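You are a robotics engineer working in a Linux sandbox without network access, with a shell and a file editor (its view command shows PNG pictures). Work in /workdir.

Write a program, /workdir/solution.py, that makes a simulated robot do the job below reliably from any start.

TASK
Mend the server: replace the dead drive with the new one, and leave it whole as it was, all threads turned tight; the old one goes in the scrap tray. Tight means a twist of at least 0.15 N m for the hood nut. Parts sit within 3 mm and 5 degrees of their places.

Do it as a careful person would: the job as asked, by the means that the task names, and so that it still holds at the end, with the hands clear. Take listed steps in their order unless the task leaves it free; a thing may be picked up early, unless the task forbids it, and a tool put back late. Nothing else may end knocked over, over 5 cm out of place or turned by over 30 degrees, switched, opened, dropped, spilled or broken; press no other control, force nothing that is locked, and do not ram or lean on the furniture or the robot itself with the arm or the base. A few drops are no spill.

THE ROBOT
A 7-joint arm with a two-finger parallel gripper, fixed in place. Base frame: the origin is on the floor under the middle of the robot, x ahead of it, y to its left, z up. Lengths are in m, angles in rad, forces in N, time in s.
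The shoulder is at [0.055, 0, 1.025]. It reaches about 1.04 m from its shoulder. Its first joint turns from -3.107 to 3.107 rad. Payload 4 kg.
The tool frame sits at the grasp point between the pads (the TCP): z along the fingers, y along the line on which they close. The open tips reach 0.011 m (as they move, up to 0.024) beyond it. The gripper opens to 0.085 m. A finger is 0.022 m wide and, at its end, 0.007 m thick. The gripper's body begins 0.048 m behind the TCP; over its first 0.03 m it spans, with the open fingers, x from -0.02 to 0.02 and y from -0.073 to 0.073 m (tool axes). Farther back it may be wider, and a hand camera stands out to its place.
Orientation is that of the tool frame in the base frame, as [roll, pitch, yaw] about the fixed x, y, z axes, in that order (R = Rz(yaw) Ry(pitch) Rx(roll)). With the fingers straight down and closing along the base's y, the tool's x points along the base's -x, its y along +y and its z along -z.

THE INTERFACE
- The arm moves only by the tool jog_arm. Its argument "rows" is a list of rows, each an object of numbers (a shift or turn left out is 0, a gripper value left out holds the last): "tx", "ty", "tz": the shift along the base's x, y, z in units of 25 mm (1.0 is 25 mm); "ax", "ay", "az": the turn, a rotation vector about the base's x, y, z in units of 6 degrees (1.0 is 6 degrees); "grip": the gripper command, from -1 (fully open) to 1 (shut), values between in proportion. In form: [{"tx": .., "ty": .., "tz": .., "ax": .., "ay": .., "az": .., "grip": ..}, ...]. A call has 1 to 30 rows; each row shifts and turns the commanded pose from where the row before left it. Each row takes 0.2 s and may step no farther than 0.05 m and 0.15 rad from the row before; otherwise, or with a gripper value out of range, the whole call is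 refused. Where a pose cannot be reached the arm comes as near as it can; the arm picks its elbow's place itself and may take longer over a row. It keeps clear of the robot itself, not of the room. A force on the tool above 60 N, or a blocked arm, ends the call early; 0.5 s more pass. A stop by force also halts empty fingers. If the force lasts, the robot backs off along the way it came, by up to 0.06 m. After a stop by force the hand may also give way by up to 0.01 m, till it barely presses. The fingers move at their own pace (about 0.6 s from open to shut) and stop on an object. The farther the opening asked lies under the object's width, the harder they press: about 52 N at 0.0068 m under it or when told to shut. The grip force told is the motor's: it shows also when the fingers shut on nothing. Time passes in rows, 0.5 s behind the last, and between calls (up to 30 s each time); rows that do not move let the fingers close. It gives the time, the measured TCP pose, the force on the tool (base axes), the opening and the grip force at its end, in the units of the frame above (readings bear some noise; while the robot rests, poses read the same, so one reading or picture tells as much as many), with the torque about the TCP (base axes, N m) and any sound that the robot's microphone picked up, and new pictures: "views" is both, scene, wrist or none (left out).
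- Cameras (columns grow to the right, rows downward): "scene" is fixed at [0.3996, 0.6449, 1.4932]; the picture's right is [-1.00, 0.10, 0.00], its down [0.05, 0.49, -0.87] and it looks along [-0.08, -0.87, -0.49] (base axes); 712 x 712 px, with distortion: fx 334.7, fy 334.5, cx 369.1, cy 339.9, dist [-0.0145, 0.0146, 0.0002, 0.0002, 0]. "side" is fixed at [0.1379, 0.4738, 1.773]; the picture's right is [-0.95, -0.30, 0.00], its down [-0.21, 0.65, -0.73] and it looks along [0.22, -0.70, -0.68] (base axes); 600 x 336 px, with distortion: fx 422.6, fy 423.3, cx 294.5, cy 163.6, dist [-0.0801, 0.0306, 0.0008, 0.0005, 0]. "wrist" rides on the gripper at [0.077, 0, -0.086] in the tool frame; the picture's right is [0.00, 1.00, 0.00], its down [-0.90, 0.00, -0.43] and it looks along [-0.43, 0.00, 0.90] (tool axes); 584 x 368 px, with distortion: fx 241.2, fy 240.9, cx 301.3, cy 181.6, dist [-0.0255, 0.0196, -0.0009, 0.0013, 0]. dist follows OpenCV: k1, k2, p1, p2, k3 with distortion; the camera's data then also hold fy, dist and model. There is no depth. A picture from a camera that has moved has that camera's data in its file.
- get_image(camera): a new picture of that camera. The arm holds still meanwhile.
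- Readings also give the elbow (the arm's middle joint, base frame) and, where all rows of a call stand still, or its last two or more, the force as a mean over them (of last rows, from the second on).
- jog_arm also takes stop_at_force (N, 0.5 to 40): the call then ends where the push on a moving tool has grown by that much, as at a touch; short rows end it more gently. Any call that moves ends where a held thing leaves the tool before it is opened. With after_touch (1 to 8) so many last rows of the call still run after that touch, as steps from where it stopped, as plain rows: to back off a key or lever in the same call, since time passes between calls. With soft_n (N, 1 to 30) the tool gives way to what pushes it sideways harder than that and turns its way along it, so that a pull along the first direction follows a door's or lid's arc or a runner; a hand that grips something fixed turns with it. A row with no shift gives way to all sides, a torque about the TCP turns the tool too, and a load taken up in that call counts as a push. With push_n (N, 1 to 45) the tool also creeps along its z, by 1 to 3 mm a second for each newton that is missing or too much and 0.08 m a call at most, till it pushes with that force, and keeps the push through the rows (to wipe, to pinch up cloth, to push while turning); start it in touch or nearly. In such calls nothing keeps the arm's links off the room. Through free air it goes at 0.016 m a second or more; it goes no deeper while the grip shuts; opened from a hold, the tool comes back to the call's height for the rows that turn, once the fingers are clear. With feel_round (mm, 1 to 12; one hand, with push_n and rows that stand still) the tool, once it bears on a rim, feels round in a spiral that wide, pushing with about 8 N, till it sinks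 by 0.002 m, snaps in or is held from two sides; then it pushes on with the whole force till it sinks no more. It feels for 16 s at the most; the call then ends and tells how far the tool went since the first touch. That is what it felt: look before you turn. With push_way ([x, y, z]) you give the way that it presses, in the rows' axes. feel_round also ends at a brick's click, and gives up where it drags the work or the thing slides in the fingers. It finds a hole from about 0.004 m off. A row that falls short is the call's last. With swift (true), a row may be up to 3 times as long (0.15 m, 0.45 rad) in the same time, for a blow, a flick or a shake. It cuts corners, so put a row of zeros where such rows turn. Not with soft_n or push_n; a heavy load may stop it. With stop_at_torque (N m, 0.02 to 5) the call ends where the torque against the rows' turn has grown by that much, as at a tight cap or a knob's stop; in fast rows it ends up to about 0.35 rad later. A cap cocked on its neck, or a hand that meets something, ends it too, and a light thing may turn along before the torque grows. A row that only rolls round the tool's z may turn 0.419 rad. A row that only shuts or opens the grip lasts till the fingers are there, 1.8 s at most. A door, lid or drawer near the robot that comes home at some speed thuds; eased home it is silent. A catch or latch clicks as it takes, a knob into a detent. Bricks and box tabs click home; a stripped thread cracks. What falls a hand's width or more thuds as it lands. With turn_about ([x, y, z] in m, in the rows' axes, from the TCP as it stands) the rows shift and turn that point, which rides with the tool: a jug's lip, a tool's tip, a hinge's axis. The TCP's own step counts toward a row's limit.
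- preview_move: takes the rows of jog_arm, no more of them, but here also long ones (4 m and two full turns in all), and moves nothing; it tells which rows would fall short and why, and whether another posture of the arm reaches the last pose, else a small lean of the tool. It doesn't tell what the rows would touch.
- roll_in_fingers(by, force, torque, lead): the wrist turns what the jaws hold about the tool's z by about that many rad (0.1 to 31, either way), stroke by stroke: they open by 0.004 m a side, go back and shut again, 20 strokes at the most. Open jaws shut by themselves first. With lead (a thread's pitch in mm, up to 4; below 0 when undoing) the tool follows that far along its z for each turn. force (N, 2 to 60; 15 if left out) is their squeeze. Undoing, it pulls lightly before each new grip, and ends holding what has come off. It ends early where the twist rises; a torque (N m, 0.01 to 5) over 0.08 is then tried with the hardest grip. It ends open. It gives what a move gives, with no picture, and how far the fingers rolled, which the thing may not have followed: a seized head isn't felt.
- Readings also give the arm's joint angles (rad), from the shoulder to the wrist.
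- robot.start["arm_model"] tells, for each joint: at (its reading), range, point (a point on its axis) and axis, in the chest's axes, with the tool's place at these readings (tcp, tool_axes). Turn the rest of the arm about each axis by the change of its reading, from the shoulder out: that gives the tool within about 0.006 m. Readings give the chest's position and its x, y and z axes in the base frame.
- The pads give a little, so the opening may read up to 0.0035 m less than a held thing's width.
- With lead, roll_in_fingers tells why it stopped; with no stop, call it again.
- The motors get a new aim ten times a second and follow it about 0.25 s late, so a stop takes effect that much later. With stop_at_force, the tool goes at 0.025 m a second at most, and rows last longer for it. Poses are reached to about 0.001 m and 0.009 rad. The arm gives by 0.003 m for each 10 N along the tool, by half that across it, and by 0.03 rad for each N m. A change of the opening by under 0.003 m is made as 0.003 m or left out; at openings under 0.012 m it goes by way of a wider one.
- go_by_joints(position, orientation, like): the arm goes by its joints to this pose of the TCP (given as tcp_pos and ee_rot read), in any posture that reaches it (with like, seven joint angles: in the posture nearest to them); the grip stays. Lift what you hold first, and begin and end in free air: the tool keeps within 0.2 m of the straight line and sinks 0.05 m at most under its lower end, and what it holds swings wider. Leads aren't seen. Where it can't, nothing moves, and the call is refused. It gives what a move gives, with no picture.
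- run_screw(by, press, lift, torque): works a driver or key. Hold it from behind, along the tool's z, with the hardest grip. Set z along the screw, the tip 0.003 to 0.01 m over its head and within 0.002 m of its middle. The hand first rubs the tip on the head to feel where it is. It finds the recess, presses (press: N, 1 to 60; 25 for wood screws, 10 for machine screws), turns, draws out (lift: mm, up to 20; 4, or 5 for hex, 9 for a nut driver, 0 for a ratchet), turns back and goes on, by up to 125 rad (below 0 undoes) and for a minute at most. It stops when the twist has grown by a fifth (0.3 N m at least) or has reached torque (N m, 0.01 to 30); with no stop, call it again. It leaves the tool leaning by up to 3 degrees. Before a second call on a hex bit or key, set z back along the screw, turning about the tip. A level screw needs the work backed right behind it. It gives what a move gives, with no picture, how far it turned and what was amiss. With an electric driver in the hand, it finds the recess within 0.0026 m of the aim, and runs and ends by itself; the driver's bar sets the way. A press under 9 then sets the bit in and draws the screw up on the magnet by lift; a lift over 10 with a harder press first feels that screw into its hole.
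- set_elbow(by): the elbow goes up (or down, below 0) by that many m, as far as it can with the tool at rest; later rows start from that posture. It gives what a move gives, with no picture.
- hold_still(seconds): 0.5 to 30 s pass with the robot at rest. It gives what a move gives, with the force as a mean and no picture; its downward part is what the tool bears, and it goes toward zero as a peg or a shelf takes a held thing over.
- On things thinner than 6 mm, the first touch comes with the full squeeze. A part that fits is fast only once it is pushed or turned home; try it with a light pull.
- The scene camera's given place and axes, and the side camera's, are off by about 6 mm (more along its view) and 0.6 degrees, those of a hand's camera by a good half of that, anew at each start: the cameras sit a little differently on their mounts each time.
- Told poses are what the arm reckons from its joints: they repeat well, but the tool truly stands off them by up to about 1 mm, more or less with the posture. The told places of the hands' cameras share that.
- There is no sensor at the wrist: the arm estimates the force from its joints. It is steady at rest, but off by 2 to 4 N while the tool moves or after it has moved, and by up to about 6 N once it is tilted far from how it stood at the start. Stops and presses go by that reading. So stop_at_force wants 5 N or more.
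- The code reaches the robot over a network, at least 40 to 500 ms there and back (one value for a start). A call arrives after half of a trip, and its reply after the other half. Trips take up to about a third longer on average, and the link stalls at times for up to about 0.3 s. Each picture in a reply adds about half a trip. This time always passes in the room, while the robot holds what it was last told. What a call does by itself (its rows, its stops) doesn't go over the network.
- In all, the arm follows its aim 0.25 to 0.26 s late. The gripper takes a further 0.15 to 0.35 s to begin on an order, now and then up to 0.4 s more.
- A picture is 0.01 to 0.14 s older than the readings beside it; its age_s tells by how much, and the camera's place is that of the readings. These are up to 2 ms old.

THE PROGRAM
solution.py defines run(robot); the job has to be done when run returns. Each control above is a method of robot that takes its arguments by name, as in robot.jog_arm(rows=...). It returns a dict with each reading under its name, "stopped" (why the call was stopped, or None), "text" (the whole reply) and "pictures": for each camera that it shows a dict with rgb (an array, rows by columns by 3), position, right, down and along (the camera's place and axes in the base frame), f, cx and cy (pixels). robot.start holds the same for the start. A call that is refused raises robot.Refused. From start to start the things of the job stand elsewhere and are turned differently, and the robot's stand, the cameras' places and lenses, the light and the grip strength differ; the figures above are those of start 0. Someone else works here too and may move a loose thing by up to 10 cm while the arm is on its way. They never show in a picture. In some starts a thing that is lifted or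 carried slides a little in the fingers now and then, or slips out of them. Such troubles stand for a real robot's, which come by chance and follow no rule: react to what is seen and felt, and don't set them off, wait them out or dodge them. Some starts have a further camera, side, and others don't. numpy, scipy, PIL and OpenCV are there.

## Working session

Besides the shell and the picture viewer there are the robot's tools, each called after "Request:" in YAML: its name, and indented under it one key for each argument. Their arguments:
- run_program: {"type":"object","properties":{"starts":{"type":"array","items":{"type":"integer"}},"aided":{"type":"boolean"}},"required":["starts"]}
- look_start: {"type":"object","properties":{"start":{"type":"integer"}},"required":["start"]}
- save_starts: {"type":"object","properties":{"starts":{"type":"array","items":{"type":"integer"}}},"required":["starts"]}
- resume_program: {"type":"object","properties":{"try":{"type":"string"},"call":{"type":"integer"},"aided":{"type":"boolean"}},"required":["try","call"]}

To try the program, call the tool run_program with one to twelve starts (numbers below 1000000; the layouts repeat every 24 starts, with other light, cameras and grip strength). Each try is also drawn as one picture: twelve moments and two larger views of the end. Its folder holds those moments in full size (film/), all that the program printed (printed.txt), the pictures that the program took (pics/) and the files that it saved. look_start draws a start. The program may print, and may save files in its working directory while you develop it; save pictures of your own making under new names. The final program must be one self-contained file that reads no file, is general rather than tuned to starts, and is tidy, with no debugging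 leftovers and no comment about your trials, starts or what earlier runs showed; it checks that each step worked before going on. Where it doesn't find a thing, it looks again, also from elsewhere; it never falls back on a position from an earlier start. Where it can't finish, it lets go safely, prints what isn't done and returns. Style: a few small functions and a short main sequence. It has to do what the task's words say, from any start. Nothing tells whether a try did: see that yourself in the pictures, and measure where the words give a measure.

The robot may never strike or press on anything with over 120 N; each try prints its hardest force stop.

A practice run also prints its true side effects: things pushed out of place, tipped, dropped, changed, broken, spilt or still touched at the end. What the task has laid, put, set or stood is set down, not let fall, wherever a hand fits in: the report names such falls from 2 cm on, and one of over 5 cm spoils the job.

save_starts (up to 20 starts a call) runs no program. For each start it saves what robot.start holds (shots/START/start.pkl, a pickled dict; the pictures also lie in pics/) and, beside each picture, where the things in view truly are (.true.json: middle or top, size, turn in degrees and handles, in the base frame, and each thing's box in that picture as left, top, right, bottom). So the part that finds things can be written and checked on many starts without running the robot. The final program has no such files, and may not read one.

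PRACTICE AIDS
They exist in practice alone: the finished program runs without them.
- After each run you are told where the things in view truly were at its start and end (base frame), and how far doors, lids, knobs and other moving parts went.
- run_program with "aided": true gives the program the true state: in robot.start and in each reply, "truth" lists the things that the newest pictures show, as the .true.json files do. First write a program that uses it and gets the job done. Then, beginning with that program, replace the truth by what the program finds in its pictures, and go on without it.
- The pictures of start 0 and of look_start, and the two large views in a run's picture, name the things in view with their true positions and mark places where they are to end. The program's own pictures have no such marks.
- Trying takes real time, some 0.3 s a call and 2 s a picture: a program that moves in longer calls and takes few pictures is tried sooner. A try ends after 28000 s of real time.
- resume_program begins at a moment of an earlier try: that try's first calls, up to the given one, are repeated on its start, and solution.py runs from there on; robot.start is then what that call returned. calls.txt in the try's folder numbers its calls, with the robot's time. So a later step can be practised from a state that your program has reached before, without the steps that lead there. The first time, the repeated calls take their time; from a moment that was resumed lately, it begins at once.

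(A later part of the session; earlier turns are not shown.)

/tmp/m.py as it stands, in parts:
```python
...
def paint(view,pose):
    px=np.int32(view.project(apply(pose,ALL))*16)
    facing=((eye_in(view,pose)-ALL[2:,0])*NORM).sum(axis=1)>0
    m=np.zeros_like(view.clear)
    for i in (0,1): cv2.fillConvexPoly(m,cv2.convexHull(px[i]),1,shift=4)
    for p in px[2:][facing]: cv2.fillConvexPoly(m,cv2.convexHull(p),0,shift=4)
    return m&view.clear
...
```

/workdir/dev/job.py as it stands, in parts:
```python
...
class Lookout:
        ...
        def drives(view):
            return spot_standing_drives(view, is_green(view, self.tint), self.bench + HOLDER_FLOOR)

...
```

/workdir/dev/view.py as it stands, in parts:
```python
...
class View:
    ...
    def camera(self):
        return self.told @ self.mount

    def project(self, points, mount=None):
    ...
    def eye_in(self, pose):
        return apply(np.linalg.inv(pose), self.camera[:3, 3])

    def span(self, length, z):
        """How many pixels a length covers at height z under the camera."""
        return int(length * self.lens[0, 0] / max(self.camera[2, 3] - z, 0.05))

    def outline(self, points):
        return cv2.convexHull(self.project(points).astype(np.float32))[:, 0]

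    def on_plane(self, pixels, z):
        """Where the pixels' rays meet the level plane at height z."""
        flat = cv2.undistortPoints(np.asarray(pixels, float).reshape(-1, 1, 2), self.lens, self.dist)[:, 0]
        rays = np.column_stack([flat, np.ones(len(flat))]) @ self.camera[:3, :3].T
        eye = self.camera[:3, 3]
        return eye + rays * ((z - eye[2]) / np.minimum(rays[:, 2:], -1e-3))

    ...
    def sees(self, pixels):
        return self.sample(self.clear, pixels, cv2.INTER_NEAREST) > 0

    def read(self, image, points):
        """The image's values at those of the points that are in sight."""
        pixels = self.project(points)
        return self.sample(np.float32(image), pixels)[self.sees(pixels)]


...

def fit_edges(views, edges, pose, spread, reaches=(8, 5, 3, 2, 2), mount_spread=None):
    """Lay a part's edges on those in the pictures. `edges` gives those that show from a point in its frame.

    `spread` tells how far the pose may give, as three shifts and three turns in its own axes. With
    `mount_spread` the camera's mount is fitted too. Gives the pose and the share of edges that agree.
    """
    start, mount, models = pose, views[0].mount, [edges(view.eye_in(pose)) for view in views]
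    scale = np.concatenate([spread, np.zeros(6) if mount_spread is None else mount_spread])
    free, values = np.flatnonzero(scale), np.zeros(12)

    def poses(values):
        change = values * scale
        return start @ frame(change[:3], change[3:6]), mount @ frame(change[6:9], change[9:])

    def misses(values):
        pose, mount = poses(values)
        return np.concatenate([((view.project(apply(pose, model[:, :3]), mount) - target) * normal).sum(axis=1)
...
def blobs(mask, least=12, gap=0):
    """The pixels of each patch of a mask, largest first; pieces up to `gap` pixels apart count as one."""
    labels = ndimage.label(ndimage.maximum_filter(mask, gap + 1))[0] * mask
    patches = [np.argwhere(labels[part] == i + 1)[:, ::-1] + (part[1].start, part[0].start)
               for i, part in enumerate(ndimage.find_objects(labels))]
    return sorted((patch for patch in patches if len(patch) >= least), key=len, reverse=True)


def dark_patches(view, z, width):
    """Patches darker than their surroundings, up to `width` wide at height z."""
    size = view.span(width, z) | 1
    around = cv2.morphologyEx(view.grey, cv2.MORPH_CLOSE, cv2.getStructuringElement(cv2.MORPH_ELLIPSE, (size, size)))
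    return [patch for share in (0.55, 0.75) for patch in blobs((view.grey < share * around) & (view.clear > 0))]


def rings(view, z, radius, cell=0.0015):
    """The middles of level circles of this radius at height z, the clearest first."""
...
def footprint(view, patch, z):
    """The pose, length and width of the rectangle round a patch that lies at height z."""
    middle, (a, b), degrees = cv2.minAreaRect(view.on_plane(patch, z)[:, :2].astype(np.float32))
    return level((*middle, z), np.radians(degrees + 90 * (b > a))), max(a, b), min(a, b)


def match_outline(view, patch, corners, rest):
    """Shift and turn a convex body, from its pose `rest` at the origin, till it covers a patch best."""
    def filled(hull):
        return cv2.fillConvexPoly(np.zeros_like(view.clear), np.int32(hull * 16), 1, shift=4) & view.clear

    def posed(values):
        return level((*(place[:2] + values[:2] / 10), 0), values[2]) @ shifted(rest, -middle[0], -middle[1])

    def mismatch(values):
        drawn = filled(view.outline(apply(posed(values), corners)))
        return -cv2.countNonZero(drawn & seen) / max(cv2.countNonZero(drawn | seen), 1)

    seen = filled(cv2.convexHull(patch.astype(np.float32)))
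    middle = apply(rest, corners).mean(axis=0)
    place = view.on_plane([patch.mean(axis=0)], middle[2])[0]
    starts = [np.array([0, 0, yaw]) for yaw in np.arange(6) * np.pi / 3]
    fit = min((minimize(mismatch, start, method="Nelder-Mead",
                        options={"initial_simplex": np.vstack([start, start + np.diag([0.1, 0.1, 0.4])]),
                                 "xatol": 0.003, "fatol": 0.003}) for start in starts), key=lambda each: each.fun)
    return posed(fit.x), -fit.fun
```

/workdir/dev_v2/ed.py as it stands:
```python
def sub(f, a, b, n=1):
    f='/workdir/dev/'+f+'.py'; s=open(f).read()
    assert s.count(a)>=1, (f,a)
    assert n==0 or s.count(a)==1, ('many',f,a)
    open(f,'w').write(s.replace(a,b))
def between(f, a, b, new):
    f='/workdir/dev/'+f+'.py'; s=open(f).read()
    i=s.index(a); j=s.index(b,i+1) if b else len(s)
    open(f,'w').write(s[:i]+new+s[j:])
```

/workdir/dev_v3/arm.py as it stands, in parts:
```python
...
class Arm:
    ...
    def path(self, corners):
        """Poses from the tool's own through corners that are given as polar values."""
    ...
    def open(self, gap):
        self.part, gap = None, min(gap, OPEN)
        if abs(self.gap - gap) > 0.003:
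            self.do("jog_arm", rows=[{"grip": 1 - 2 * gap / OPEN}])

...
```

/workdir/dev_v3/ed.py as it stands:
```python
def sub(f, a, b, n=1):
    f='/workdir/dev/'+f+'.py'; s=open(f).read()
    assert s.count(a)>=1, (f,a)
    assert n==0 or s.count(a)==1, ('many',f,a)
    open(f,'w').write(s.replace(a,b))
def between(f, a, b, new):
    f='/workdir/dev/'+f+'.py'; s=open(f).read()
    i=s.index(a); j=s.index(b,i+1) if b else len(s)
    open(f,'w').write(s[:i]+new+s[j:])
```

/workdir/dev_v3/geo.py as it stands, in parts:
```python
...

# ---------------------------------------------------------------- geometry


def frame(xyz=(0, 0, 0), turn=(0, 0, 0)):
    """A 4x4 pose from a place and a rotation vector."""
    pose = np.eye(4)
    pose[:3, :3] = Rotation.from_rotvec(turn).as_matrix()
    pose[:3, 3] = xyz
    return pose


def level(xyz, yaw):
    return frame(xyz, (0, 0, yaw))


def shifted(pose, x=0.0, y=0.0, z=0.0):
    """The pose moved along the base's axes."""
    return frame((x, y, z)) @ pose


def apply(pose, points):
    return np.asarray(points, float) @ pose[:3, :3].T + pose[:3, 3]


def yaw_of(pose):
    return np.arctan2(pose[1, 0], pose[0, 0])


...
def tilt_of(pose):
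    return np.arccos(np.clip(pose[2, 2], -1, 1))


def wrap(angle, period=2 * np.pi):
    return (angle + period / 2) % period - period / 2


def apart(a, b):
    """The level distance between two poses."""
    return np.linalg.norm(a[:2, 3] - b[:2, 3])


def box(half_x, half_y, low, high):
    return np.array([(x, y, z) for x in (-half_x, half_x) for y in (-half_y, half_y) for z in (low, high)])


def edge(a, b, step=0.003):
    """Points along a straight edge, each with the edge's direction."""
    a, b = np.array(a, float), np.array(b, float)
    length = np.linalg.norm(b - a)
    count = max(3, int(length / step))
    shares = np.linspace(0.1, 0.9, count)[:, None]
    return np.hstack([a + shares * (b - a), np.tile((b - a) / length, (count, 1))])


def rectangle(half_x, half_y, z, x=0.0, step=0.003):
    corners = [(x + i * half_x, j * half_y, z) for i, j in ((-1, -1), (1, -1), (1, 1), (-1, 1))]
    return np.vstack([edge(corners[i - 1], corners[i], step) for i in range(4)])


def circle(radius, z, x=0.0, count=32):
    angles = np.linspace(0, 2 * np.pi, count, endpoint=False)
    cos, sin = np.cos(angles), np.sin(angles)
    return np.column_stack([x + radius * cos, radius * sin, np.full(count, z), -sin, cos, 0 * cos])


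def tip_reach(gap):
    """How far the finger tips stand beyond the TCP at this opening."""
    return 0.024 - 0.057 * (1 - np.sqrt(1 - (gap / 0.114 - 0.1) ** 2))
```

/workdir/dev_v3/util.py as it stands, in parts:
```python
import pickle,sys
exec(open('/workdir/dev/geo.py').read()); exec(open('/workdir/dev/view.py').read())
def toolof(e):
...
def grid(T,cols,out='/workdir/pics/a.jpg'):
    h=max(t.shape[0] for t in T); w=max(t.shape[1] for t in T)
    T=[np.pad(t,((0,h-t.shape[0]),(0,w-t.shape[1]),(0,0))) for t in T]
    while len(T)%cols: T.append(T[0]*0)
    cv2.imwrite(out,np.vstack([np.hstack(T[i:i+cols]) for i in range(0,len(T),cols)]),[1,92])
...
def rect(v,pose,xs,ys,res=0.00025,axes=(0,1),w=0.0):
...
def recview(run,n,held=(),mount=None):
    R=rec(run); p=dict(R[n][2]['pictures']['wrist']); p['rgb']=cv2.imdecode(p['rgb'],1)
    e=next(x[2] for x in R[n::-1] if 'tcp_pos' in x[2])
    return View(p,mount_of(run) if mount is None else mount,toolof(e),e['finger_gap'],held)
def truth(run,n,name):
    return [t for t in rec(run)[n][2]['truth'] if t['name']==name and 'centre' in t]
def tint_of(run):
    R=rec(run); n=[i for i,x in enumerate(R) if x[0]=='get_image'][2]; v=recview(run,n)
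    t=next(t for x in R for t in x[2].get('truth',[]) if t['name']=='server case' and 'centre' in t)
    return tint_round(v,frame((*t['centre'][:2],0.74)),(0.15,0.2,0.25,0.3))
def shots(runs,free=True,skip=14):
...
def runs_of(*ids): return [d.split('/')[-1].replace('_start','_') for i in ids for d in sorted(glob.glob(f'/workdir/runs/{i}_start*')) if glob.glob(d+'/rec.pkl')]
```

View /workdir/pics/a.jpg

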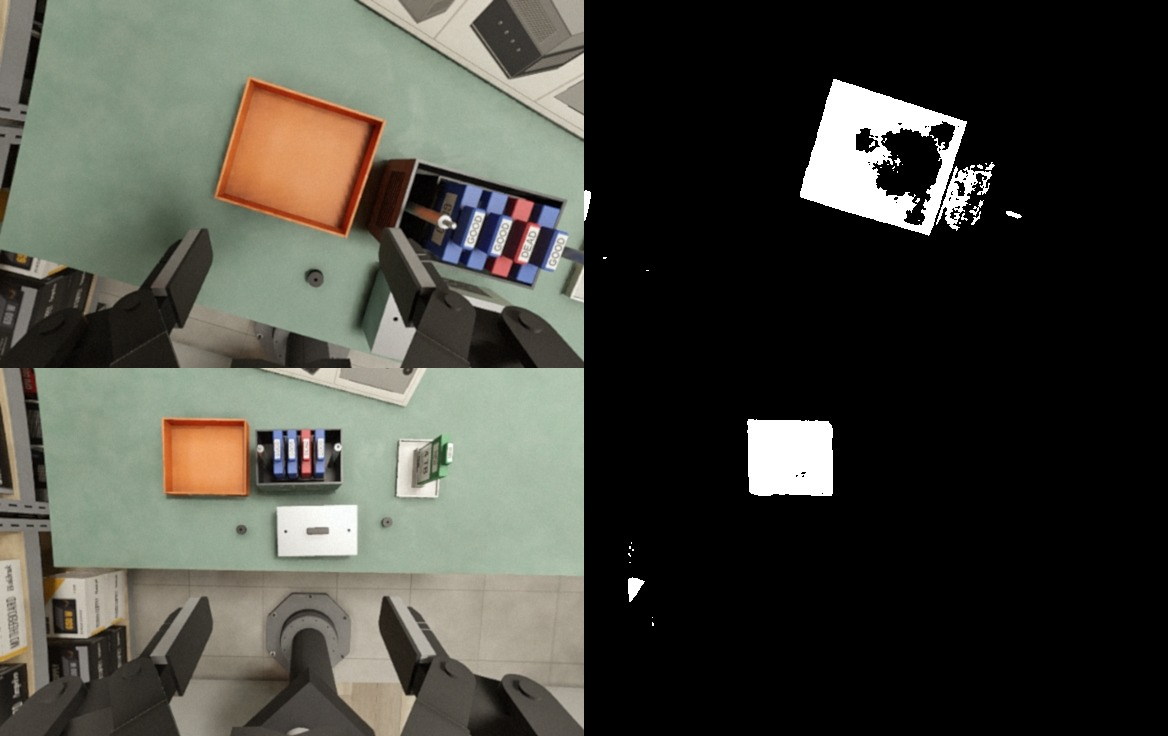

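```bash
cd /workdir; python3 - <<'E'
import sys; sys.path.insert(0,'/workdir/dev')
from ed import *
sub('geo','''def edge(a, b, step=0.003):''','''def sides(corners):
    """A box's sides toward -x, +x, -y, +y, +z and -z, each with its corners anticlockwise from outside."""
    return corners[np.array([(0, 1, 3, 2), (4, 6, 7, 5), (0, 4, 5, 1), (2, 3, 7, 6), (1, 5, 7, 3), (0, 2, 6, 4)])]


def facing(panels, eye):
    """How squarely each flat panel faces `eye`: a cosine."""
    normals, rays = np.cross(panels[:, 1] - panels[:, 0], panels[:, 2] - panels[:, 1]), eye - panels.mean(axis=1)
    return (normals * rays).sum(axis=1) / np.linalg.norm(normals, axis=1) / np.linalg.norm(rays, axis=1)


def lattice(shape, counts=(3, 3, 3)):
    """A grid of points through the box round a shape."""
    return np.array(list(product(*map(np.linspace, shape.min(axis=0), shape.max(axis=0), counts))))


def depth_in(shape, pose, points):
    """How deep points lie in the box round a shape; below zero outside it."""
    local = apply(np.linalg.inv(pose), points)
    return np.minimum(local - shape.min(axis=0), shape.max(axis=0) - local).min(axis=-1)


def edge(a, b, step=0.003):''')
sub('geo','''def tip_reach(gap):''','''def silhouette(shape, eye, step):
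    """The edges that bound a convex shape as seen from `eye`."""
    rays = (shape - eye) @ np.linalg.svd([shape.mean(axis=0) - eye])[2].T
    hull = shape[cv2.convexHull(np.float32(rays[:, 1:] / rays[:, :1]), returnPoints=False)[:, 0]]
    return np.vstack([edge(hull[i - 1], hull[i], step) for i in range(len(hull))])


def tip_reach(gap):''')
sub('geo','''    count = max(3, int(length / step))
    shares = np.linspace(0.1, 0.9, count)[:, None]
''','''    count = max(1, int(length / step))
    shares = 0.05 + 0.9 * (np.arange(count)[:, None] + 0.5) / count
''')
sub('view','''def fit_edges(views, edges, pose, spread, reaches=(8, 5, 3, 2, 2), mount_spread=None):''','''def fit_edges(views, edges, pose, spread, reaches=(8, 5, 3, 2, 2), pivot=None, mount_spread=np.zeros(6)):''')
sub('view','''    `spread` tells how far the pose may give, as three shifts and three turns in its own axes. With
    `mount_spread` the camera's mount is fitted too. Gives the pose and the share of edges that agree.''','''    `spread` tells how far the pose may give, as three shifts and three turns in its own axes or those of `pivot`;
    `mount_spread` tells the same of the camera's mount. Gives the pose and the share of edges that agree.''')
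sub('view','''    start, mount, models = pose, views[0].mount, [edges(view.eye_in(pose)) for view in views]
    scale = np.concatenate([spread, np.zeros(6) if mount_spread is None else mount_spread])
''','''    pivot, mount = pose if pivot is None else pivot, views[0].mount
    start, models = np.linalg.inv(pivot) @ pose, [edges(view.eye_in(pose)) for view in views]
    scale = np.concatenate([spread, mount_spread])
''')
sub('view','return start @ frame(change[:3], change[3:6]), mount','return pivot @ frame(change[:3], change[3:6]) @ start, mount')
between('view','def match_outline(',None,'''def crossing(views, masks):
    """The point where the rays through the middles of masks come nearest to each other."""
    across, eyes = [], [view.camera[:3, 3] for view in views]
    for view, mask, eye in zip(views, masks, eyes):
        moments = cv2.moments(mask, True)
        middle = np.array([moments["m10"], moments["m01"]]) / max(moments["m00"], 1)
        ray = view.on_plane([middle], eye[2] - 1)[0] - eye
        across.append(np.eye(3) - np.outer(ray, ray) / (ray @ ray))
    return np.linalg.lstsq(sum(across), sum(each @ eye for each, eye in zip(across, eyes)), rcond=None)[0]


def match_masks(views, masks, paint, middle):
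    """The pose, however turned, in which a part's painted picture covers the masks best, and how well it does."""
    def overlap(pose):
        pairs = [(paint(view, pose), mask) for view, mask in zip(views, masks)]
        return sum(cv2.countNonZero(a & b) for a, b in pairs) / sum(cv2.countNonZero(a | b) for a, b in pairs)

    def centred(tilt, yaw, spin):
        pose = level(target, yaw) @ frame(turn=(0, tilt, 0)) @ level(-middle, spin)
        return shifted(pose, *(target - crossing(views, [paint(view, pose) for view in views])))

    def refined(start, size):
        def posed(values):
            return start @ frame(middle + values[:3] / 25, values[3:]) @ frame(-middle)

        fit = minimize(lambda values: -overlap(posed(values)), np.zeros(6), method="Nelder-Mead",
                       options={"initial_simplex": size * np.eye(7, 6, -1), "xatol": 0.005, "fatol": 0.002})
        return posed(fit.x), -fit.fun

    target, step = crossing(views, masks), np.pi / 6
    starts = [centred(tilt, yaw, spin) for tilt in np.arange(7) * step for spin in np.arange(6) * step
              for yaw in np.arange(0, 2 * np.pi, step / max(np.sin(tilt), 0.01))]
    pose, _ = best(refined(start, 0.2) for start in sorted(starts, key=overlap)[-8:])
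    return refined(pose, 0.08)


def best(fits):
    return max(fits, key=lambda fit: fit[1], default=(None, 0))
''')
E
cat > dev/parts.py <<'E'


# ---------------------------------------------------------------- the parts
# Each part's frame lies in the middle of its foot. The server's x runs along the row of bays.

CASE_HEIGHT, HOOD_HEIGHT, POST_TOP = 0.083, 0.049, 0.129
HANDLE_LENGTH, HANDLE_WIDTH, HANDLE_HEIGHT = 0.044, 0.014, 0.018
HOOD_TOP = CASE_HEIGHT + HOOD_HEIGHT
STUDS = (-0.064, 0.064)
BAYS, BAY_FLOOR = (-0.036, -0.012, 0.012, 0.036), 0.012
NUT_RADIUS, NUT_HEIGHT, NUT_PITCH = 0.0106, 0.013, 0.8
DRIVE_THICKNESS, DRIVE_WIDTH, DRIVE_BODY, DRIVE_HEIGHT = 0.015, 0.072, 0.1, 0.115
TRAY_FLOOR, TRAY_HEIGHT = 0.004, 0.034

SERVER_SHAPE = box(0.08, 0.05, 0, HOOD_TOP)
HOOD_SHAPE = box(0.081, 0.051, 0, HOOD_HEIGHT)
NUT_SHAPE = np.vstack([circle(NUT_RADIUS, z, count=48)[:, :3] for z in (0.0004, NUT_HEIGHT - 0.0004)])
DRIVE_SHAPE = box(0.008, 0.037, 0, DRIVE_HEIGHT)
TRAY_SHAPE = box(0.085, 0.075, 0, TRAY_HEIGHT)

NUT_ON_SIDE = frame((-NUT_HEIGHT / 2, 0, NUT_RADIUS), (0, np.pi / 2, 0))
NUT_FLIPPED = frame((0, 0, NUT_HEIGHT), (0, np.pi, 0))

# A drive's coloured body and tab, then its bare disk and its labels.
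DRIVE_COLOURED = np.vstack([sides(box(0.0075, 0.036, 0, DRIVE_BODY)),
                            sides(box(0.006, 0.018, DRIVE_BODY, DRIVE_HEIGHT))[:5]])
DRIVE_PANELS = np.vstack([DRIVE_COLOURED, sides(box(0.0075, 0.033, 0, 0.067))[[0, 1, 5]],
                          sides(box(0.0075, 0.025, 0.0755, 0.092))[:2], sides(box(0.0075, 0.027, 0.011, 0.062))[:2],
                          sides(box(0.0041, 0.0155, 0, DRIVE_HEIGHT))[4:5]])


def server_edges(eye):
    return rectangle(0.08, 0.05, HOOD_TOP)


def hood_edges(eye):
    return rectangle(0.08, 0.05, HOOD_HEIGHT)


def case_edges(eye):
    """The labels on the drives' tabs, the two posts and the rim."""
    return np.vstack([rectangle(0.0041, 0.0155, BAY_FLOOR + DRIVE_HEIGHT, x, 0.002) for x in BAYS]
                     + [circle(0.0057, POST_TOP, x, 24) for x in STUDS]
                     + [rectangle(0.0765, 0.0465, CASE_HEIGHT, step=0.005)])


def tray_edges(eye):
    return rectangle(0.085, 0.075, TRAY_HEIGHT)


def nut_edges(eye):
    return silhouette(NUT_SHAPE, eye, 0.0013)


def drive_edges(eye):
    panels = DRIVE_PANELS[facing(DRIVE_PANELS, eye) > 0.25]
    return np.vstack([edge(panel[i - 1], panel[i], 0.002) for panel in panels for i in range(4)])


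def paint_drive(view, pose):
    """The mask that a drive's colour makes in a picture."""
    mask, pixels = np.zeros_like(view.clear), np.int32(view.project(apply(pose, DRIVE_PANELS)) * 16)
    for i in np.flatnonzero(facing(DRIVE_PANELS, view.eye_in(pose)) > 0):
        cv2.fillConvexPoly(mask, pixels[i], int(i < len(DRIVE_COLOURED)), shift=4)
    return mask & view.clear


# room: what a part needs round it on the bench. holds: headings in which the hand can take it, with its width there.
# necks: how high over its foot it is taken when it stands, and when it lies.
Part = namedtuple("Part", "name shape edges room holds necks", defaults=(None, None, None))
DRIVE_HOLDS = [(quarter * np.pi / 2, (DRIVE_WIDTH, DRIVE_THICKNESS)[quarter % 2]) for quarter in range(4)]
SERVER = Part("server", SERVER_SHAPE, server_edges, 0.012)
HOOD = Part("hood", HOOD_SHAPE, hood_edges, 0.035)
NUT = Part("nut", NUT_SHAPE, nut_edges, 0.045, [(turn, 2 * NUT_RADIUS) for turn in ROUND], (0.0065, 0.0065))
DEAD_DRIVE = Part("dead drive", DRIVE_SHAPE, drive_edges, 0.03, DRIVE_HOLDS, (0.084, 0.064))
NEW_DRIVE = DEAD_DRIVE._replace(name="new drive")
TRAY = Part("scrap tray", TRAY_SHAPE, tray_edges)


def is_orange(view):
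    return (view.tint[..., 0] < -0.3) & (view.tint[..., 1] > 0.3) & (view.smooth[..., 0] > 90)


def is_red(view):
    return (view.tint[..., 0] < -0.4) & (view.tint[..., 1] < 0.25) & (view.smooth[..., 0] > 50)


def is_blue(view):
    return (view.tint[..., 1] < -0.3) & (view.smooth[..., 2] > 50)


def is_green(view, bench_tint):
    tint = view.tint - bench_tint
    return ndimage.binary_opening((tint[..., 0] > 0.05) & (tint[..., 1] > 0.075), np.ones((2, 2)))


def is_bench(view, bench_tint):
    return np.linalg.norm(cv2.blur(view.tint, (3, 3)) - bench_tint, axis=2) < 0.08


def tint_round(view, pose, radii):
    """The commonest tint on rings round a pose."""
    tints = view.read(view.tint, apply(pose, np.vstack([circle(radius, 0, count=100)[:, :3] for radius in radii])))
    if not len(tints):
        return np.zeros(2)
    alike = np.linalg.norm(tints[:, None] - tints, axis=2) < 0.04
    return tints[alike[alike.sum(axis=1).argmax()]].mean(axis=0)


def spot_hoods(view, z, z_spread=0.0):
    """Hoods with their foot near height z: a dark handle amid the right outline."""
    for patch in dark_patches(view, z + HOOD_HEIGHT, 0.04):
        handle, length, width = footprint(view, patch, z + HOOD_HEIGHT + 0.7 * HANDLE_HEIGHT)
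        if 0.03 < length < 0.065 and 0.008 < width < 0.032:
            guess = level((*handle[:2, 3], z), yaw_of(handle))
            pose, share = fit_edges([view], hood_edges, guess, (0.01, 0.01, z_spread, 0, 0, 0.2))
            if apart(pose, guess) < 0.012:
                yield pose, share


def spot_servers(view):
    """Hoods at any height that stand out from a coloured ground, as their likenesses on the leaflet don't."""
    for hood, share in chain(*(spot_hoods(view, z, 0.03) for z in np.arange(0.62, 0.95, 0.025))):
        ground = tint_round(view, hood, (0.12, 0.15, 0.2))
        if share > 0.7 and np.linalg.norm(ground - tint_round(view, shifted(hood, z=HOOD_HEIGHT), (0.035,))) > 0.08:
            yield hood, share


def spot_cases(view, z):
    """Open cases that stand at height z, by the blue of the good drives."""
    for patch in blobs(is_blue(view), 60, 4)[:3]:
        bar = footprint(view, patch, z + BAY_FLOOR + DRIVE_BODY)[0]
        guesses = [level((*bar[:2, 3], z), yaw_of(bar) + turn) @ frame((x, 0, 0))
                   for turn in (0, np.pi / 2) for x in np.arange(-0.048, 0.05, 0.006)]
        rough, _ = best(fit_edges([view], case_edges, guess, (0.01, 0.01, 0, 0, 0, 0.2), reaches=(8, 5, 3, 2))
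                        for guess in guesses)
        yield fit_edges([view], case_edges, rough, (0.005, 0.005, 0, 0, 0, 0.1), reaches=(3, 2, 2))


def spot_trays(view, z):
    for patch in blobs(is_orange(view), 400, 4)[:3]:
        rim = footprint(view, patch, z + TRAY_HEIGHT)[0]
        guesses = [level((*rim[:2, 3], z), yaw_of(rim) + turn) @ frame((x, y, 0))
                   for turn in (0, np.pi / 2) for x, y in product((0, -0.015, 0.015), repeat=2)]
        yield best(fit_edges([view], tray_edges, guess, (0.01, 0.01, 0, 0, 0, 0.2)) for guess in guesses)


def spot_colour(view, mask, z):
    """Patches of a drive's colour near height z, each with how much of a drive it might be."""
    for patch in blobs(mask, 40, view.span(0.035, z))[:4]:
        pose, length, _ = footprint(view, patch, z)
        if 0.04 < length < 0.2:
            yield pose, len(patch) / view.span(0.025, z) ** 2


def spot_flat_nuts(view, z, where):
    """Nuts that lie flat at height z, at places that `where` allows."""
    def edges(eye):
        return np.vstack([nut_edges(eye), circle(0.0028, NUT_HEIGHT, count=12)])

    guesses = [frame((x, y, z)) for x, y, _ in rings(view, z + NUT_HEIGHT, NUT_RADIUS)]
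    for guess in [guess for guess in guesses[:40] if where(guess)][:6]:
        yield best(fit_edges([view], edges, shifted(guess, x, y), (0.002, 0.002, 0, 0, 0, 0), (3, 2, 2))
                   for x, y in product((0, -0.004, 0.004), repeat=2))


def spot_stray_nuts(view, z):
    """Dark spots at height z that have the outline of a nut, flat or on its side."""
    for patch in dark_patches(view, z, 0.04):
        middle, length, width = footprint(view, patch, z + 0.01)
        if 0.016 < length < 0.034 and width > 0.008:
            place = frame((*middle[:2, 3], z))
            guesses = [place] + [place @ frame(turn=(0, 0, turn)) @ NUT_ON_SIDE for turn in ROUND[:6]]
            yield best(fit_edges([view], nut_edges, guess, (0.003, 0.003, 0, 0, 0, 0.3), (4, 3, 2, 2), place)
                       for guess in guesses)
E
python3 - <<'E'
import sys; sys.path.insert(0,'/workdir/dev')
from ed import *
sub('geo','''# ---------------------------------------------------------------- geometry
''','''# ---------------------------------------------------------------- geometry

ROUND = np.arange(12) * np.pi / 6
''')
E
cat > /tmp/t.py <<'E'
exec(open('/workdir/dev/util.py').read())
import collections
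res=collections.defaultdict(list)
runs=runs_of('021','022')[int(sys.argv[1])::2]
for run in runs:
  try: tint=tint_of(run)
  except StopIteration: continue
  for _,n,v,T in shots([run],free=False):
    t=[t for t in T if t['name']=='scrap tray']
    if not t: continue
    c=np.array(t[0]['centre']); px=v.project(c+box(0.09,0.09,0,0))
    if v.sees(px).mean()<0.7 or v.camera[2,3]<1.0: continue
    off=np.linalg.norm(v.camera[:2,3]-c[:2])
    if off>0.1 and n%5: continue
    p,s=best(spot_trays(v,0.7405))
    e=np.linalg.norm(p[:2,3]-c[:2])*1000 if p is not None else 999; y=wrap(np.degrees(yaw_of(p))-t[0]['yaw'],180) if p is not None else 99
    res[off<0.1].append((round(s,2),round(e,1),round(y,1),run,n))
for k in res:
    r=sorted(res[k]); print(k,len(r),'median',r[len(r)//2][:3],'maxerr',max(x[1] for x in r)); print(r[:6])
E
(python3 /tmp/t.py 0 > /tmp/o0 & python3 /tmp/t.py 1 > /tmp/o1; wait; cat /tmp/o0 /tmp/o1 | sed 's/np.float64//g')
```

```text
False 49 median ((0.74), (13.7), (-0.6)) maxerr 48.9
[((0.32), (41.3), (-89.9), '021_42', 285), ((0.36), (12.3), (-89.9), '022_48', 120), ((0.5), (2.4), (-0.1), '021_42', 450), ((0.5), (4.9), (-0.1), '021_42', 250), ((0.52), (2.4), (0.0), '021_44', 380), ((0.52), (15.1), (90.0), '021_44', 245)]
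True 26 median ((0.66), (3.2), (-0.1)) maxerr 18.2
[((0.51), (3.1), (0.1), '022_61', 205), ((0.51), (14.6), (-89.9), '022_48', 203), ((0.52), (13.7), (-89.8), '022_66', 206), ((0.53), (14.4), (89.8), '022_52', 239), ((0.53), (16.0), (89.9), '021_36', 255), ((0.54), (11.9), (89.9), '021_42', 213)]
False 45 median ((0.7), (36.8), (-88.4)) maxerr 52.5
[((0.14), (52.5), (58.1), '021_43', 500), ((0.3), (23.0), (-0.3), '021_41', 375), ((0.41), (37.4), (-89.6), '021_43', 495), ((0.43), (36.7), (-89.7), '021_43', 430), ((0.44), (15.7), (7.3), '021_41', 440), ((0.5), (5.4), (0.1), '021_43', 310)]
True 32 median ((0.55), (12.2), (89.9)) maxerr 16.9
[((0.52), (3.8), (0.2), '021_45', 300), ((0.52), (9.5), (89.8), '022_50', 213), ((0.53), (13.6), (-89.9), '021_45', 219), ((0.53), (13.8), (-89.8), '021_45', 231), ((0.53), (13.9), (-89.9), '021_43', 204), ((0.53), (15.5), (-89.9), '021_45', 312)]
```

```bash
cd /workdir; cat > /tmp/t.py <<'E'
exec(open('/workdir/dev/util.py').read())
T=[]
for run,n in (('021_45',219),('021_43',204)):
    v=recview(run,n); t=truth(run,n,'scrap tray')[0]
    T.append(rect(v,level((*t['centre'][:2],0.7405),np.radians(t['yaw'])),(-0.1,0.1),(-0.1,0.1),0.0004,w=0.034))
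grid(T,2)
E
rm -f pics/a.jpg; python3 /tmp/t.py
```

```text
(no output)
```

View /workdir/pics/a.jpg

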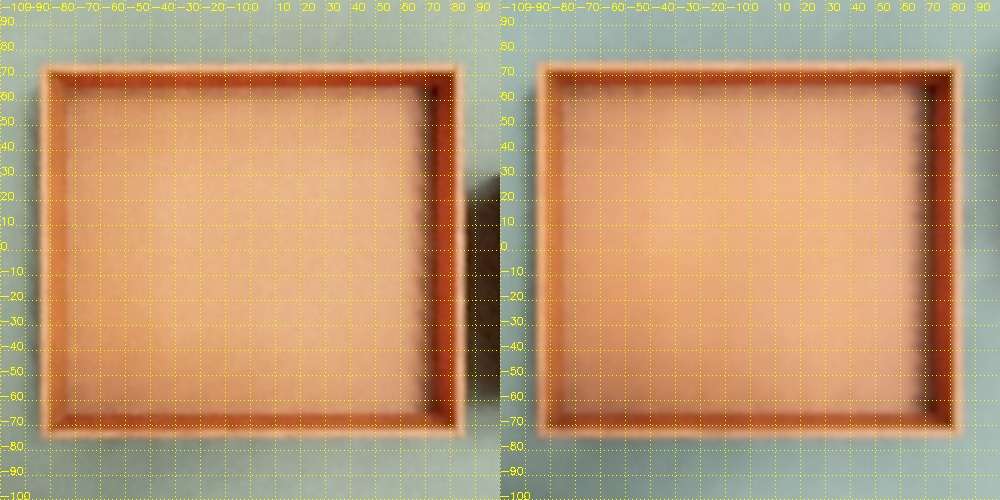

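```bash
cd /workdir; python3 - <<'E'
import sys; sys.path.insert(0,'/workdir/dev')
from ed import *
between('parts','def tray_edges(eye):','def nut_edges','')
sub('parts','TRAY = Part("scrap tray", TRAY_SHAPE, tray_edges)','TRAY = Part("scrap tray", TRAY_SHAPE)')
sub('parts','defaults=(None, None, None))','defaults=[None] * 4)')
between('parts','def spot_trays','def spot_colour','''def spot_trays(view, z):
    for patch in blobs(is_orange(view), 400, 2)[:3]:
        rim, *size = footprint(view, patch, z + TRAY_HEIGHT)
        yield shifted(rim, z=-TRAY_HEIGHT), 1 - 8 * np.abs(size - np.ptp(TRAY_SHAPE[:, :2], axis=0)).sum()


''')
E
(python3 /tmp/t.py 0 > /dev/null 2>&1; true)
cat > /tmp/t.py <<'E'
exec(open('/workdir/dev/util.py').read())
import collections
res=collections.defaultdict(list)
runs=runs_of('021','022')[int(sys.argv[1])::2]
for run in runs:
  try: tint=tint_of(run)
  except StopIteration: continue
  for _,n,v,T in shots([run],free=False):
    if v.camera[2,3]<1.0: continue
    for t in T:
      c=np.array(t['centre']); off=np.linalg.norm(v.camera[:2,3]-c[:2])
      if t['name']=='scrap tray':
        if v.sees(v.project(c+box(0.09,0.09,0,0))).mean()<0.7: continue
        p,s=best(spot_trays(v,0.7405))
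        e=np.linalg.norm(p[:2,3]-c[:2])*1000 if p is not None else 999; y=wrap(np.degrees(yaw_of(p))-t['yaw'],180) if p is not None else 99
        res['tray',bool(off<0.1)].append((round(float(s),2),round(float(e),1),round(float(y),1),run,n))
      if t['name']=='hood nut' and off<0.06 and v.camera[2,3]<1.1 and (c[2]<0.76 or run in('022_59','022_66')):
        z=0.7405 if c[2]<0.76 else 0.7405+HOOD_TOP
        for kind,F in (('flat',spot_flat_nuts(v,z,lambda p:np.linalg.norm(p[:2,3]-c[:2])<0.03)),('stray',spot_stray_nuts(v,z))):
          F=list(F); p,s=best(f for f in F if np.linalg.norm(f[0][:2,3]-c[:2])<0.03)
          e=np.linalg.norm(apply(p,[0,0,0.0065])[:2]-c[:2])*1000 if p is not None else 999
          res[kind,t['tilt']%180].append((round(float(s),2),round(float(e),1),p is not None and int(np.degrees(tilt_of(p))),run,n))
          res['false '+kind,0]+=[(-round(float(f[1]),2),0,0,run,n) for f in F if not any(u['name']=='hood nut' and np.linalg.norm(f[0][:2,3]-u['centre'][:2])<0.03 for u in T)]
for k in res:
    r=sorted(res[k])
    if r: print(k,len(r),'median',r[len(r)//2][:3],'maxerr',max(x[1] for x in r),'tilts',set(x[2] for x in r) if k[0]!='tray' else ''); print('   ',r[:4])
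E
(python3 /tmp/t.py 0 > /tmp/o0 & python3 /tmp/t.py 1 > /tmp/o1; wait; cat /tmp/o0 /tmp/o1 | sed 's/np.float64//g')
```

```text
('tray', False) 246 median (0.87, 9.7, -0.1) maxerr 83.5 tilts 
    [(-0.21, 83.5, 22.0, '021_42', 285), (-0.06, 51.7, 88.4, '021_36', 359), (0.12, 42.4, 0.8, '021_38', 317), (0.31, 42.1, -89.3, '021_46', 299)]
('tray', True) 26 median (0.98, 0.9, 0.2) maxerr 14.1 tilts 
    [(0.78, 14.1, 0.2, '021_36', 276), (0.84, 8.6, 0.2, '021_40', 240), (0.95, 1.3, -0.3, '021_42', 213), (0.95, 2.2, -0.5, '021_42', 234)]
('flat', 0) 24 median (0.9, 0.6, 0) maxerr 999.0 tilts {False}
    [(0.0, 999.0, False, '022_52', 100), (0.7, 4.5, 0, '022_48', 98), (0.78, 0.3, 0, '021_44', 168), (0.83, 1.9, 0, '021_38', 226)]
('stray', 0) 24 median (0.67, 0.1, 0) maxerr 999.0 tilts {False, 89}
    [(0.0, 999.0, False, '022_52', 100), (0.0, 999.0, False, '022_61', 99), (0.33, 12.2, 89, '022_61', 295), (0.5, 3.2, 0, '021_38', 227)]
('false stray', 0) 120 median (-0.46, 0, 0) maxerr 0 tilts {0}
    [(-0.93, 0, 0, '022_61', 292), (-0.82, 0, 0, '022_52', 277), (-0.78, 0, 0, '022_52', 100), (-0.76, 0, 0, '022_52', 277)]
('flat', 90) 3 median (0.0, 999.0, False) maxerr 999.0 tilts {False}
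    [(0.0, 999.0, False, '022_52', 151), (0.0, 999.0, False, '022_52', 157), (0.6, 2.8, 0, '022_52', 277)]
('stray', 90) 3 median (0.71, 3.6, 89) maxerr 999.0 tilts {False, 89}
    [(0.0, 999.0, False, '022_52', 151), (0.71, 3.6, 89, '022_52', 277), (0.71, 5.8, 0, '022_52', 157)]
('flat', 29) 1 median (0.5, 1.7, 0) maxerr 1.7 tilts {0}
    [(0.5, 1.7, 0, '022_66', 151)]
('stray', 29) 1 median (0.54, 1.6, 0) maxerr 1.6 tilts {0}
    [(0.54, 1.6, 0, '022_66', 151)]
('tray', False) 260 median (0.89, 9.4, 0.1) maxerr 80.9 tilts 
    [(-0.6, 80.8, 3.7, '021_37', 176), (-0.6, 80.9, 3.3, '021_37', 177), (-0.56, 66.7, -0.7, '021_43', 279), (0.02, 39.1, 64.5, '021_43', 500)]
('tray', True) 32 median (0.98, 1.3, -0.2) maxerr 3.2 tilts 
    [(0.95, 0.7, 0.2, '022_65', 101), (0.95, 3.2, 0.3, '022_54', 61), (0.96, 0.3, 0.0, '022_67', 216), (0.96, 0.4, -0.1, '022_67', 101)]
('flat', 0) 22 median (0.9, 0.4, 0) maxerr 999.0 tilts {False}
    [(0.0, 999.0, False, '022_65', 150), (0.0, 999.0, False, '022_67', 98), (0.5, 1.2, 0, '022_57', 295), (0.57, 0.9, 0, '022_65', 98)]
('stray', 0) 22 median (0.58, 4.5, 0) maxerr 999.0 tilts {False, 89}
    [(0.0, 999.0, False, '022_50', 149), (0.0, 999.0, False, '022_57', 99), (0.0, 999.0, False, '022_59', 151), (0.0, 999.0, False, '022_65', 98)]
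('false stray', 0) 80 median (-0.46, 0, 0) maxerr 0 tilts {0}
    [(-0.93, 0, 0, '022_65', 248), (-0.93, 0, 0, '022_65', 248), (-0.78, 0, 0, '022_65', 248), (-0.72, 0, 0, '022_59', 99)]
```

```bash
cd /workdir; cat > /tmp/t.py <<'E'
exec(open('/workdir/dev/util.py').read())
T=[]
for run,cond in (('022_58',lambda t:t['tilt']==90),('022_52',lambda t:t['tilt']==90),('022_66',lambda t:t['centre'][2]>0.78 and t['centre'][2]!=0.878),('022_59',lambda t:t['centre'][2]>0.78)):
    L=[]
    for _,n,v,TT in shots([run]):
        for t in TT:
            if t['name']=='hood nut' and cond(t) and n>100:
                c=np.array(t['centre']); L.append((np.linalg.norm(v.camera[:3,3]-c)*(1+np.linalg.norm(v.camera[:2,3]-c[:2])*3),n,v,c))
    L.sort(key=lambda x:x[0])
    for _,n,v,c in L[:14:2]:
        p=v.project(c[None])[0].astype(int); im=np.pad(v.rgb[:,:,::-1].astype(np.uint8),((30,30),(30,30),(0,0)))[p[1]+2:p[1]+58,p[0]+2:p[0]+58]
        im=cv2.resize(im,(196,196),interpolation=cv2.INTER_CUBIC); cv2.putText(im,f'{run[4:]}:{n}',(2,12),0,0.45,(0,255,255)); T.append(im)
grid(T,7)
E
rm -f pics/a.jpg; python3 /tmp/t.py
```

```text
Traceback (most recent call last):
  File "/tmp/t.py", line 12, in <module>
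    im=cv2.resize(im,(196,196),interpolation=cv2.INTER_CUBIC); cv2.putText(im,f'{run[4:]}:{n}',(2,12),0,0.45,(0,255,255)); T.append(im)
cv2.error: OpenCV(4.12.0) /io/opencv/modules/imgproc/src/resize.cpp:4208: error: (-215:Assertion failed) !ssize.empty() in function 'resize'
```

View /workdir/pics/a.jpg

```text
The path /workdir/pics/a.jpg does not exist. Please provide a valid path.
```

```bash
cd /workdir && wc -l dev/*.py && cat dev/head.py dev/geo.py
```

```text
   208 dev/arm.py
    19 dev/drops.py
    24 dev/dropset.py
    26 dev/e1.py
    15 dev/e10.py
    23 dev/e11.py
     8 dev/e12.py
    14 dev/e2.py
    44 dev/e3.py
    14 dev/e4.py
    38 dev/e5.py
    30 dev/e6.py
    36 dev/e7.py
    36 dev/e8.py
    23 dev/e9.py
     9 dev/ed.py
   114 dev/geo.py
     1 dev/head.py
   633 dev/job.py
    53 dev/lib0.py
    13 dev/lint.py
    16 dev/m.py
    24 dev/moves.py
    19 dev/p.py
   169 dev/parts.py
    23 dev/slides.py
    13 dev/steps.py
    19 dev/t1.py
    12 dev/t10.py
    15 dev/t11.py
     9 dev/t12.py
    18 dev/t13.py
     9 dev/t14.py
    24 dev/t2.py
    17 dev/t20.py
    22 dev/t21.py
    69 dev/t22.py
    10 dev/t23.py
    26 dev/t24.py
    11 dev/t25.py
    14 dev/t26.py
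    27 dev/t3.py
     7 dev/t4.py
    18 dev/t5.py
    18 dev/t6.py
    25 dev/t7.py
    28 dev/t8.py
    11 dev/t9.py
    77 dev/util.py
   216 dev/view.py
   190 dev/wrap.py
    33 dev/x_drops.py
  2570 total
"""Mend the server: nuts off, hood off, dead drive to the scrap tray, new drive in, hood on, nuts tight."""
from collections import namedtuple
from itertools import chain, product

import cv2
import numpy as np
from scipy import ndimage
from scipy.optimize import minimize
from scipy.signal import fftconvolve
from scipy.spatial.transform import Rotation

# ---------------------------------------------------------------- geometry

ROUND = np.arange(12) * np.pi / 6


def frame(xyz=(0, 0, 0), turn=(0, 0, 0)):
    """A 4x4 pose from a place and a rotation vector."""
    pose = np.eye(4)
    pose[:3, :3] = Rotation.from_rotvec(turn).as_matrix()
    pose[:3, 3] = xyz
    return pose


def level(xyz, yaw):
    return frame(xyz, (0, 0, yaw))


def shifted(pose, x=0.0, y=0.0, z=0.0):
    """The pose moved along the base's axes."""
    return frame((x, y, z)) @ pose


def apply(pose, points):
    return np.asarray(points, float) @ pose[:3, :3].T + pose[:3, 3]


def yaw_of(pose):
    return np.arctan2(pose[1, 0], pose[0, 0])


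def turn_of(matrix):
    return Rotation.from_matrix(matrix[:3, :3]).as_rotvec()


def tilt_of(pose):
    return np.arccos(np.clip(pose[2, 2], -1, 1))


def wrap(angle, period=2 * np.pi):
    return (angle + period / 2) % period - period / 2


def apart(a, b):
    """The level distance between two poses."""
    return np.linalg.norm(a[:2, 3] - b[:2, 3])


def box(half_x, half_y, low, high):
    return np.array([(x, y, z) for x in (-half_x, half_x) for y in (-half_y, half_y) for z in (low, high)])


def sides(corners):
    """A box's sides toward -x, +x, -y, +y, +z and -z, each with its corners anticlockwise from outside."""
    return corners[np.array([(0, 1, 3, 2), (4, 6, 7, 5), (0, 4, 5, 1), (2, 3, 7, 6), (1, 5, 7, 3), (0, 2, 6, 4)])]


def facing(panels, eye):
    """How squarely each flat panel faces `eye`: a cosine."""
    normals, rays = np.cross(panels[:, 1] - panels[:, 0], panels[:, 2] - panels[:, 1]), eye - panels.mean(axis=1)
    return (normals * rays).sum(axis=1) / np.linalg.norm(normals, axis=1) / np.linalg.norm(rays, axis=1)


def lattice(shape, counts=(3, 3, 3)):
    """A grid of points through the box round a shape."""
    return np.array(list(product(*map(np.linspace, shape.min(axis=0), shape.max(axis=0), counts))))


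def depth_in(shape, pose, points):
    """How deep points lie in the box round a shape; below zero outside it."""
    local = apply(np.linalg.inv(pose), points)
    return np.minimum(local - shape.min(axis=0), shape.max(axis=0) - local).min(axis=-1)


def edge(a, b, step=0.003):
    """Points along a straight edge, each with the edge's direction."""
    a, b = np.array(a, float), np.array(b, float)
    length = np.linalg.norm(b - a)
    count = max(1, int(length / step))
    shares = 0.05 + 0.9 * (np.arange(count)[:, None] + 0.5) / count
    return np.hstack([a + shares * (b - a), np.tile((b - a) / length, (count, 1))])


def rectangle(half_x, half_y, z, x=0.0, step=0.003):
    corners = [(x + i * half_x, j * half_y, z) for i, j in ((-1, -1), (1, -1), (1, 1), (-1, 1))]
    return np.vstack([edge(corners[i - 1], corners[i], step) for i in range(4)])


def circle(radius, z, x=0.0, count=32):
    angles = np.linspace(0, 2 * np.pi, count, endpoint=False)
    cos, sin = np.cos(angles), np.sin(angles)
    return np.column_stack([x + radius * cos, radius * sin, np.full(count, z), -sin, cos, 0 * cos])


def silhouette(shape, eye, step):
    """The edges that bound a convex shape as seen from `eye`."""
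    rays = (shape - eye) @ np.linalg.svd([shape.mean(axis=0) - eye])[2].T
    hull = shape[cv2.convexHull(np.float32(rays[:, 1:] / rays[:, :1]), returnPoints=False)[:, 0]]
    return np.vstack([edge(hull[i - 1], hull[i], step) for i in range(len(hull))])


def tip_reach(gap):
    """How far the finger tips stand beyond the TCP at this opening."""
    return 0.024 - 0.057 * (1 - np.sqrt(1 - (gap / 0.114 - 0.1) ** 2))
```

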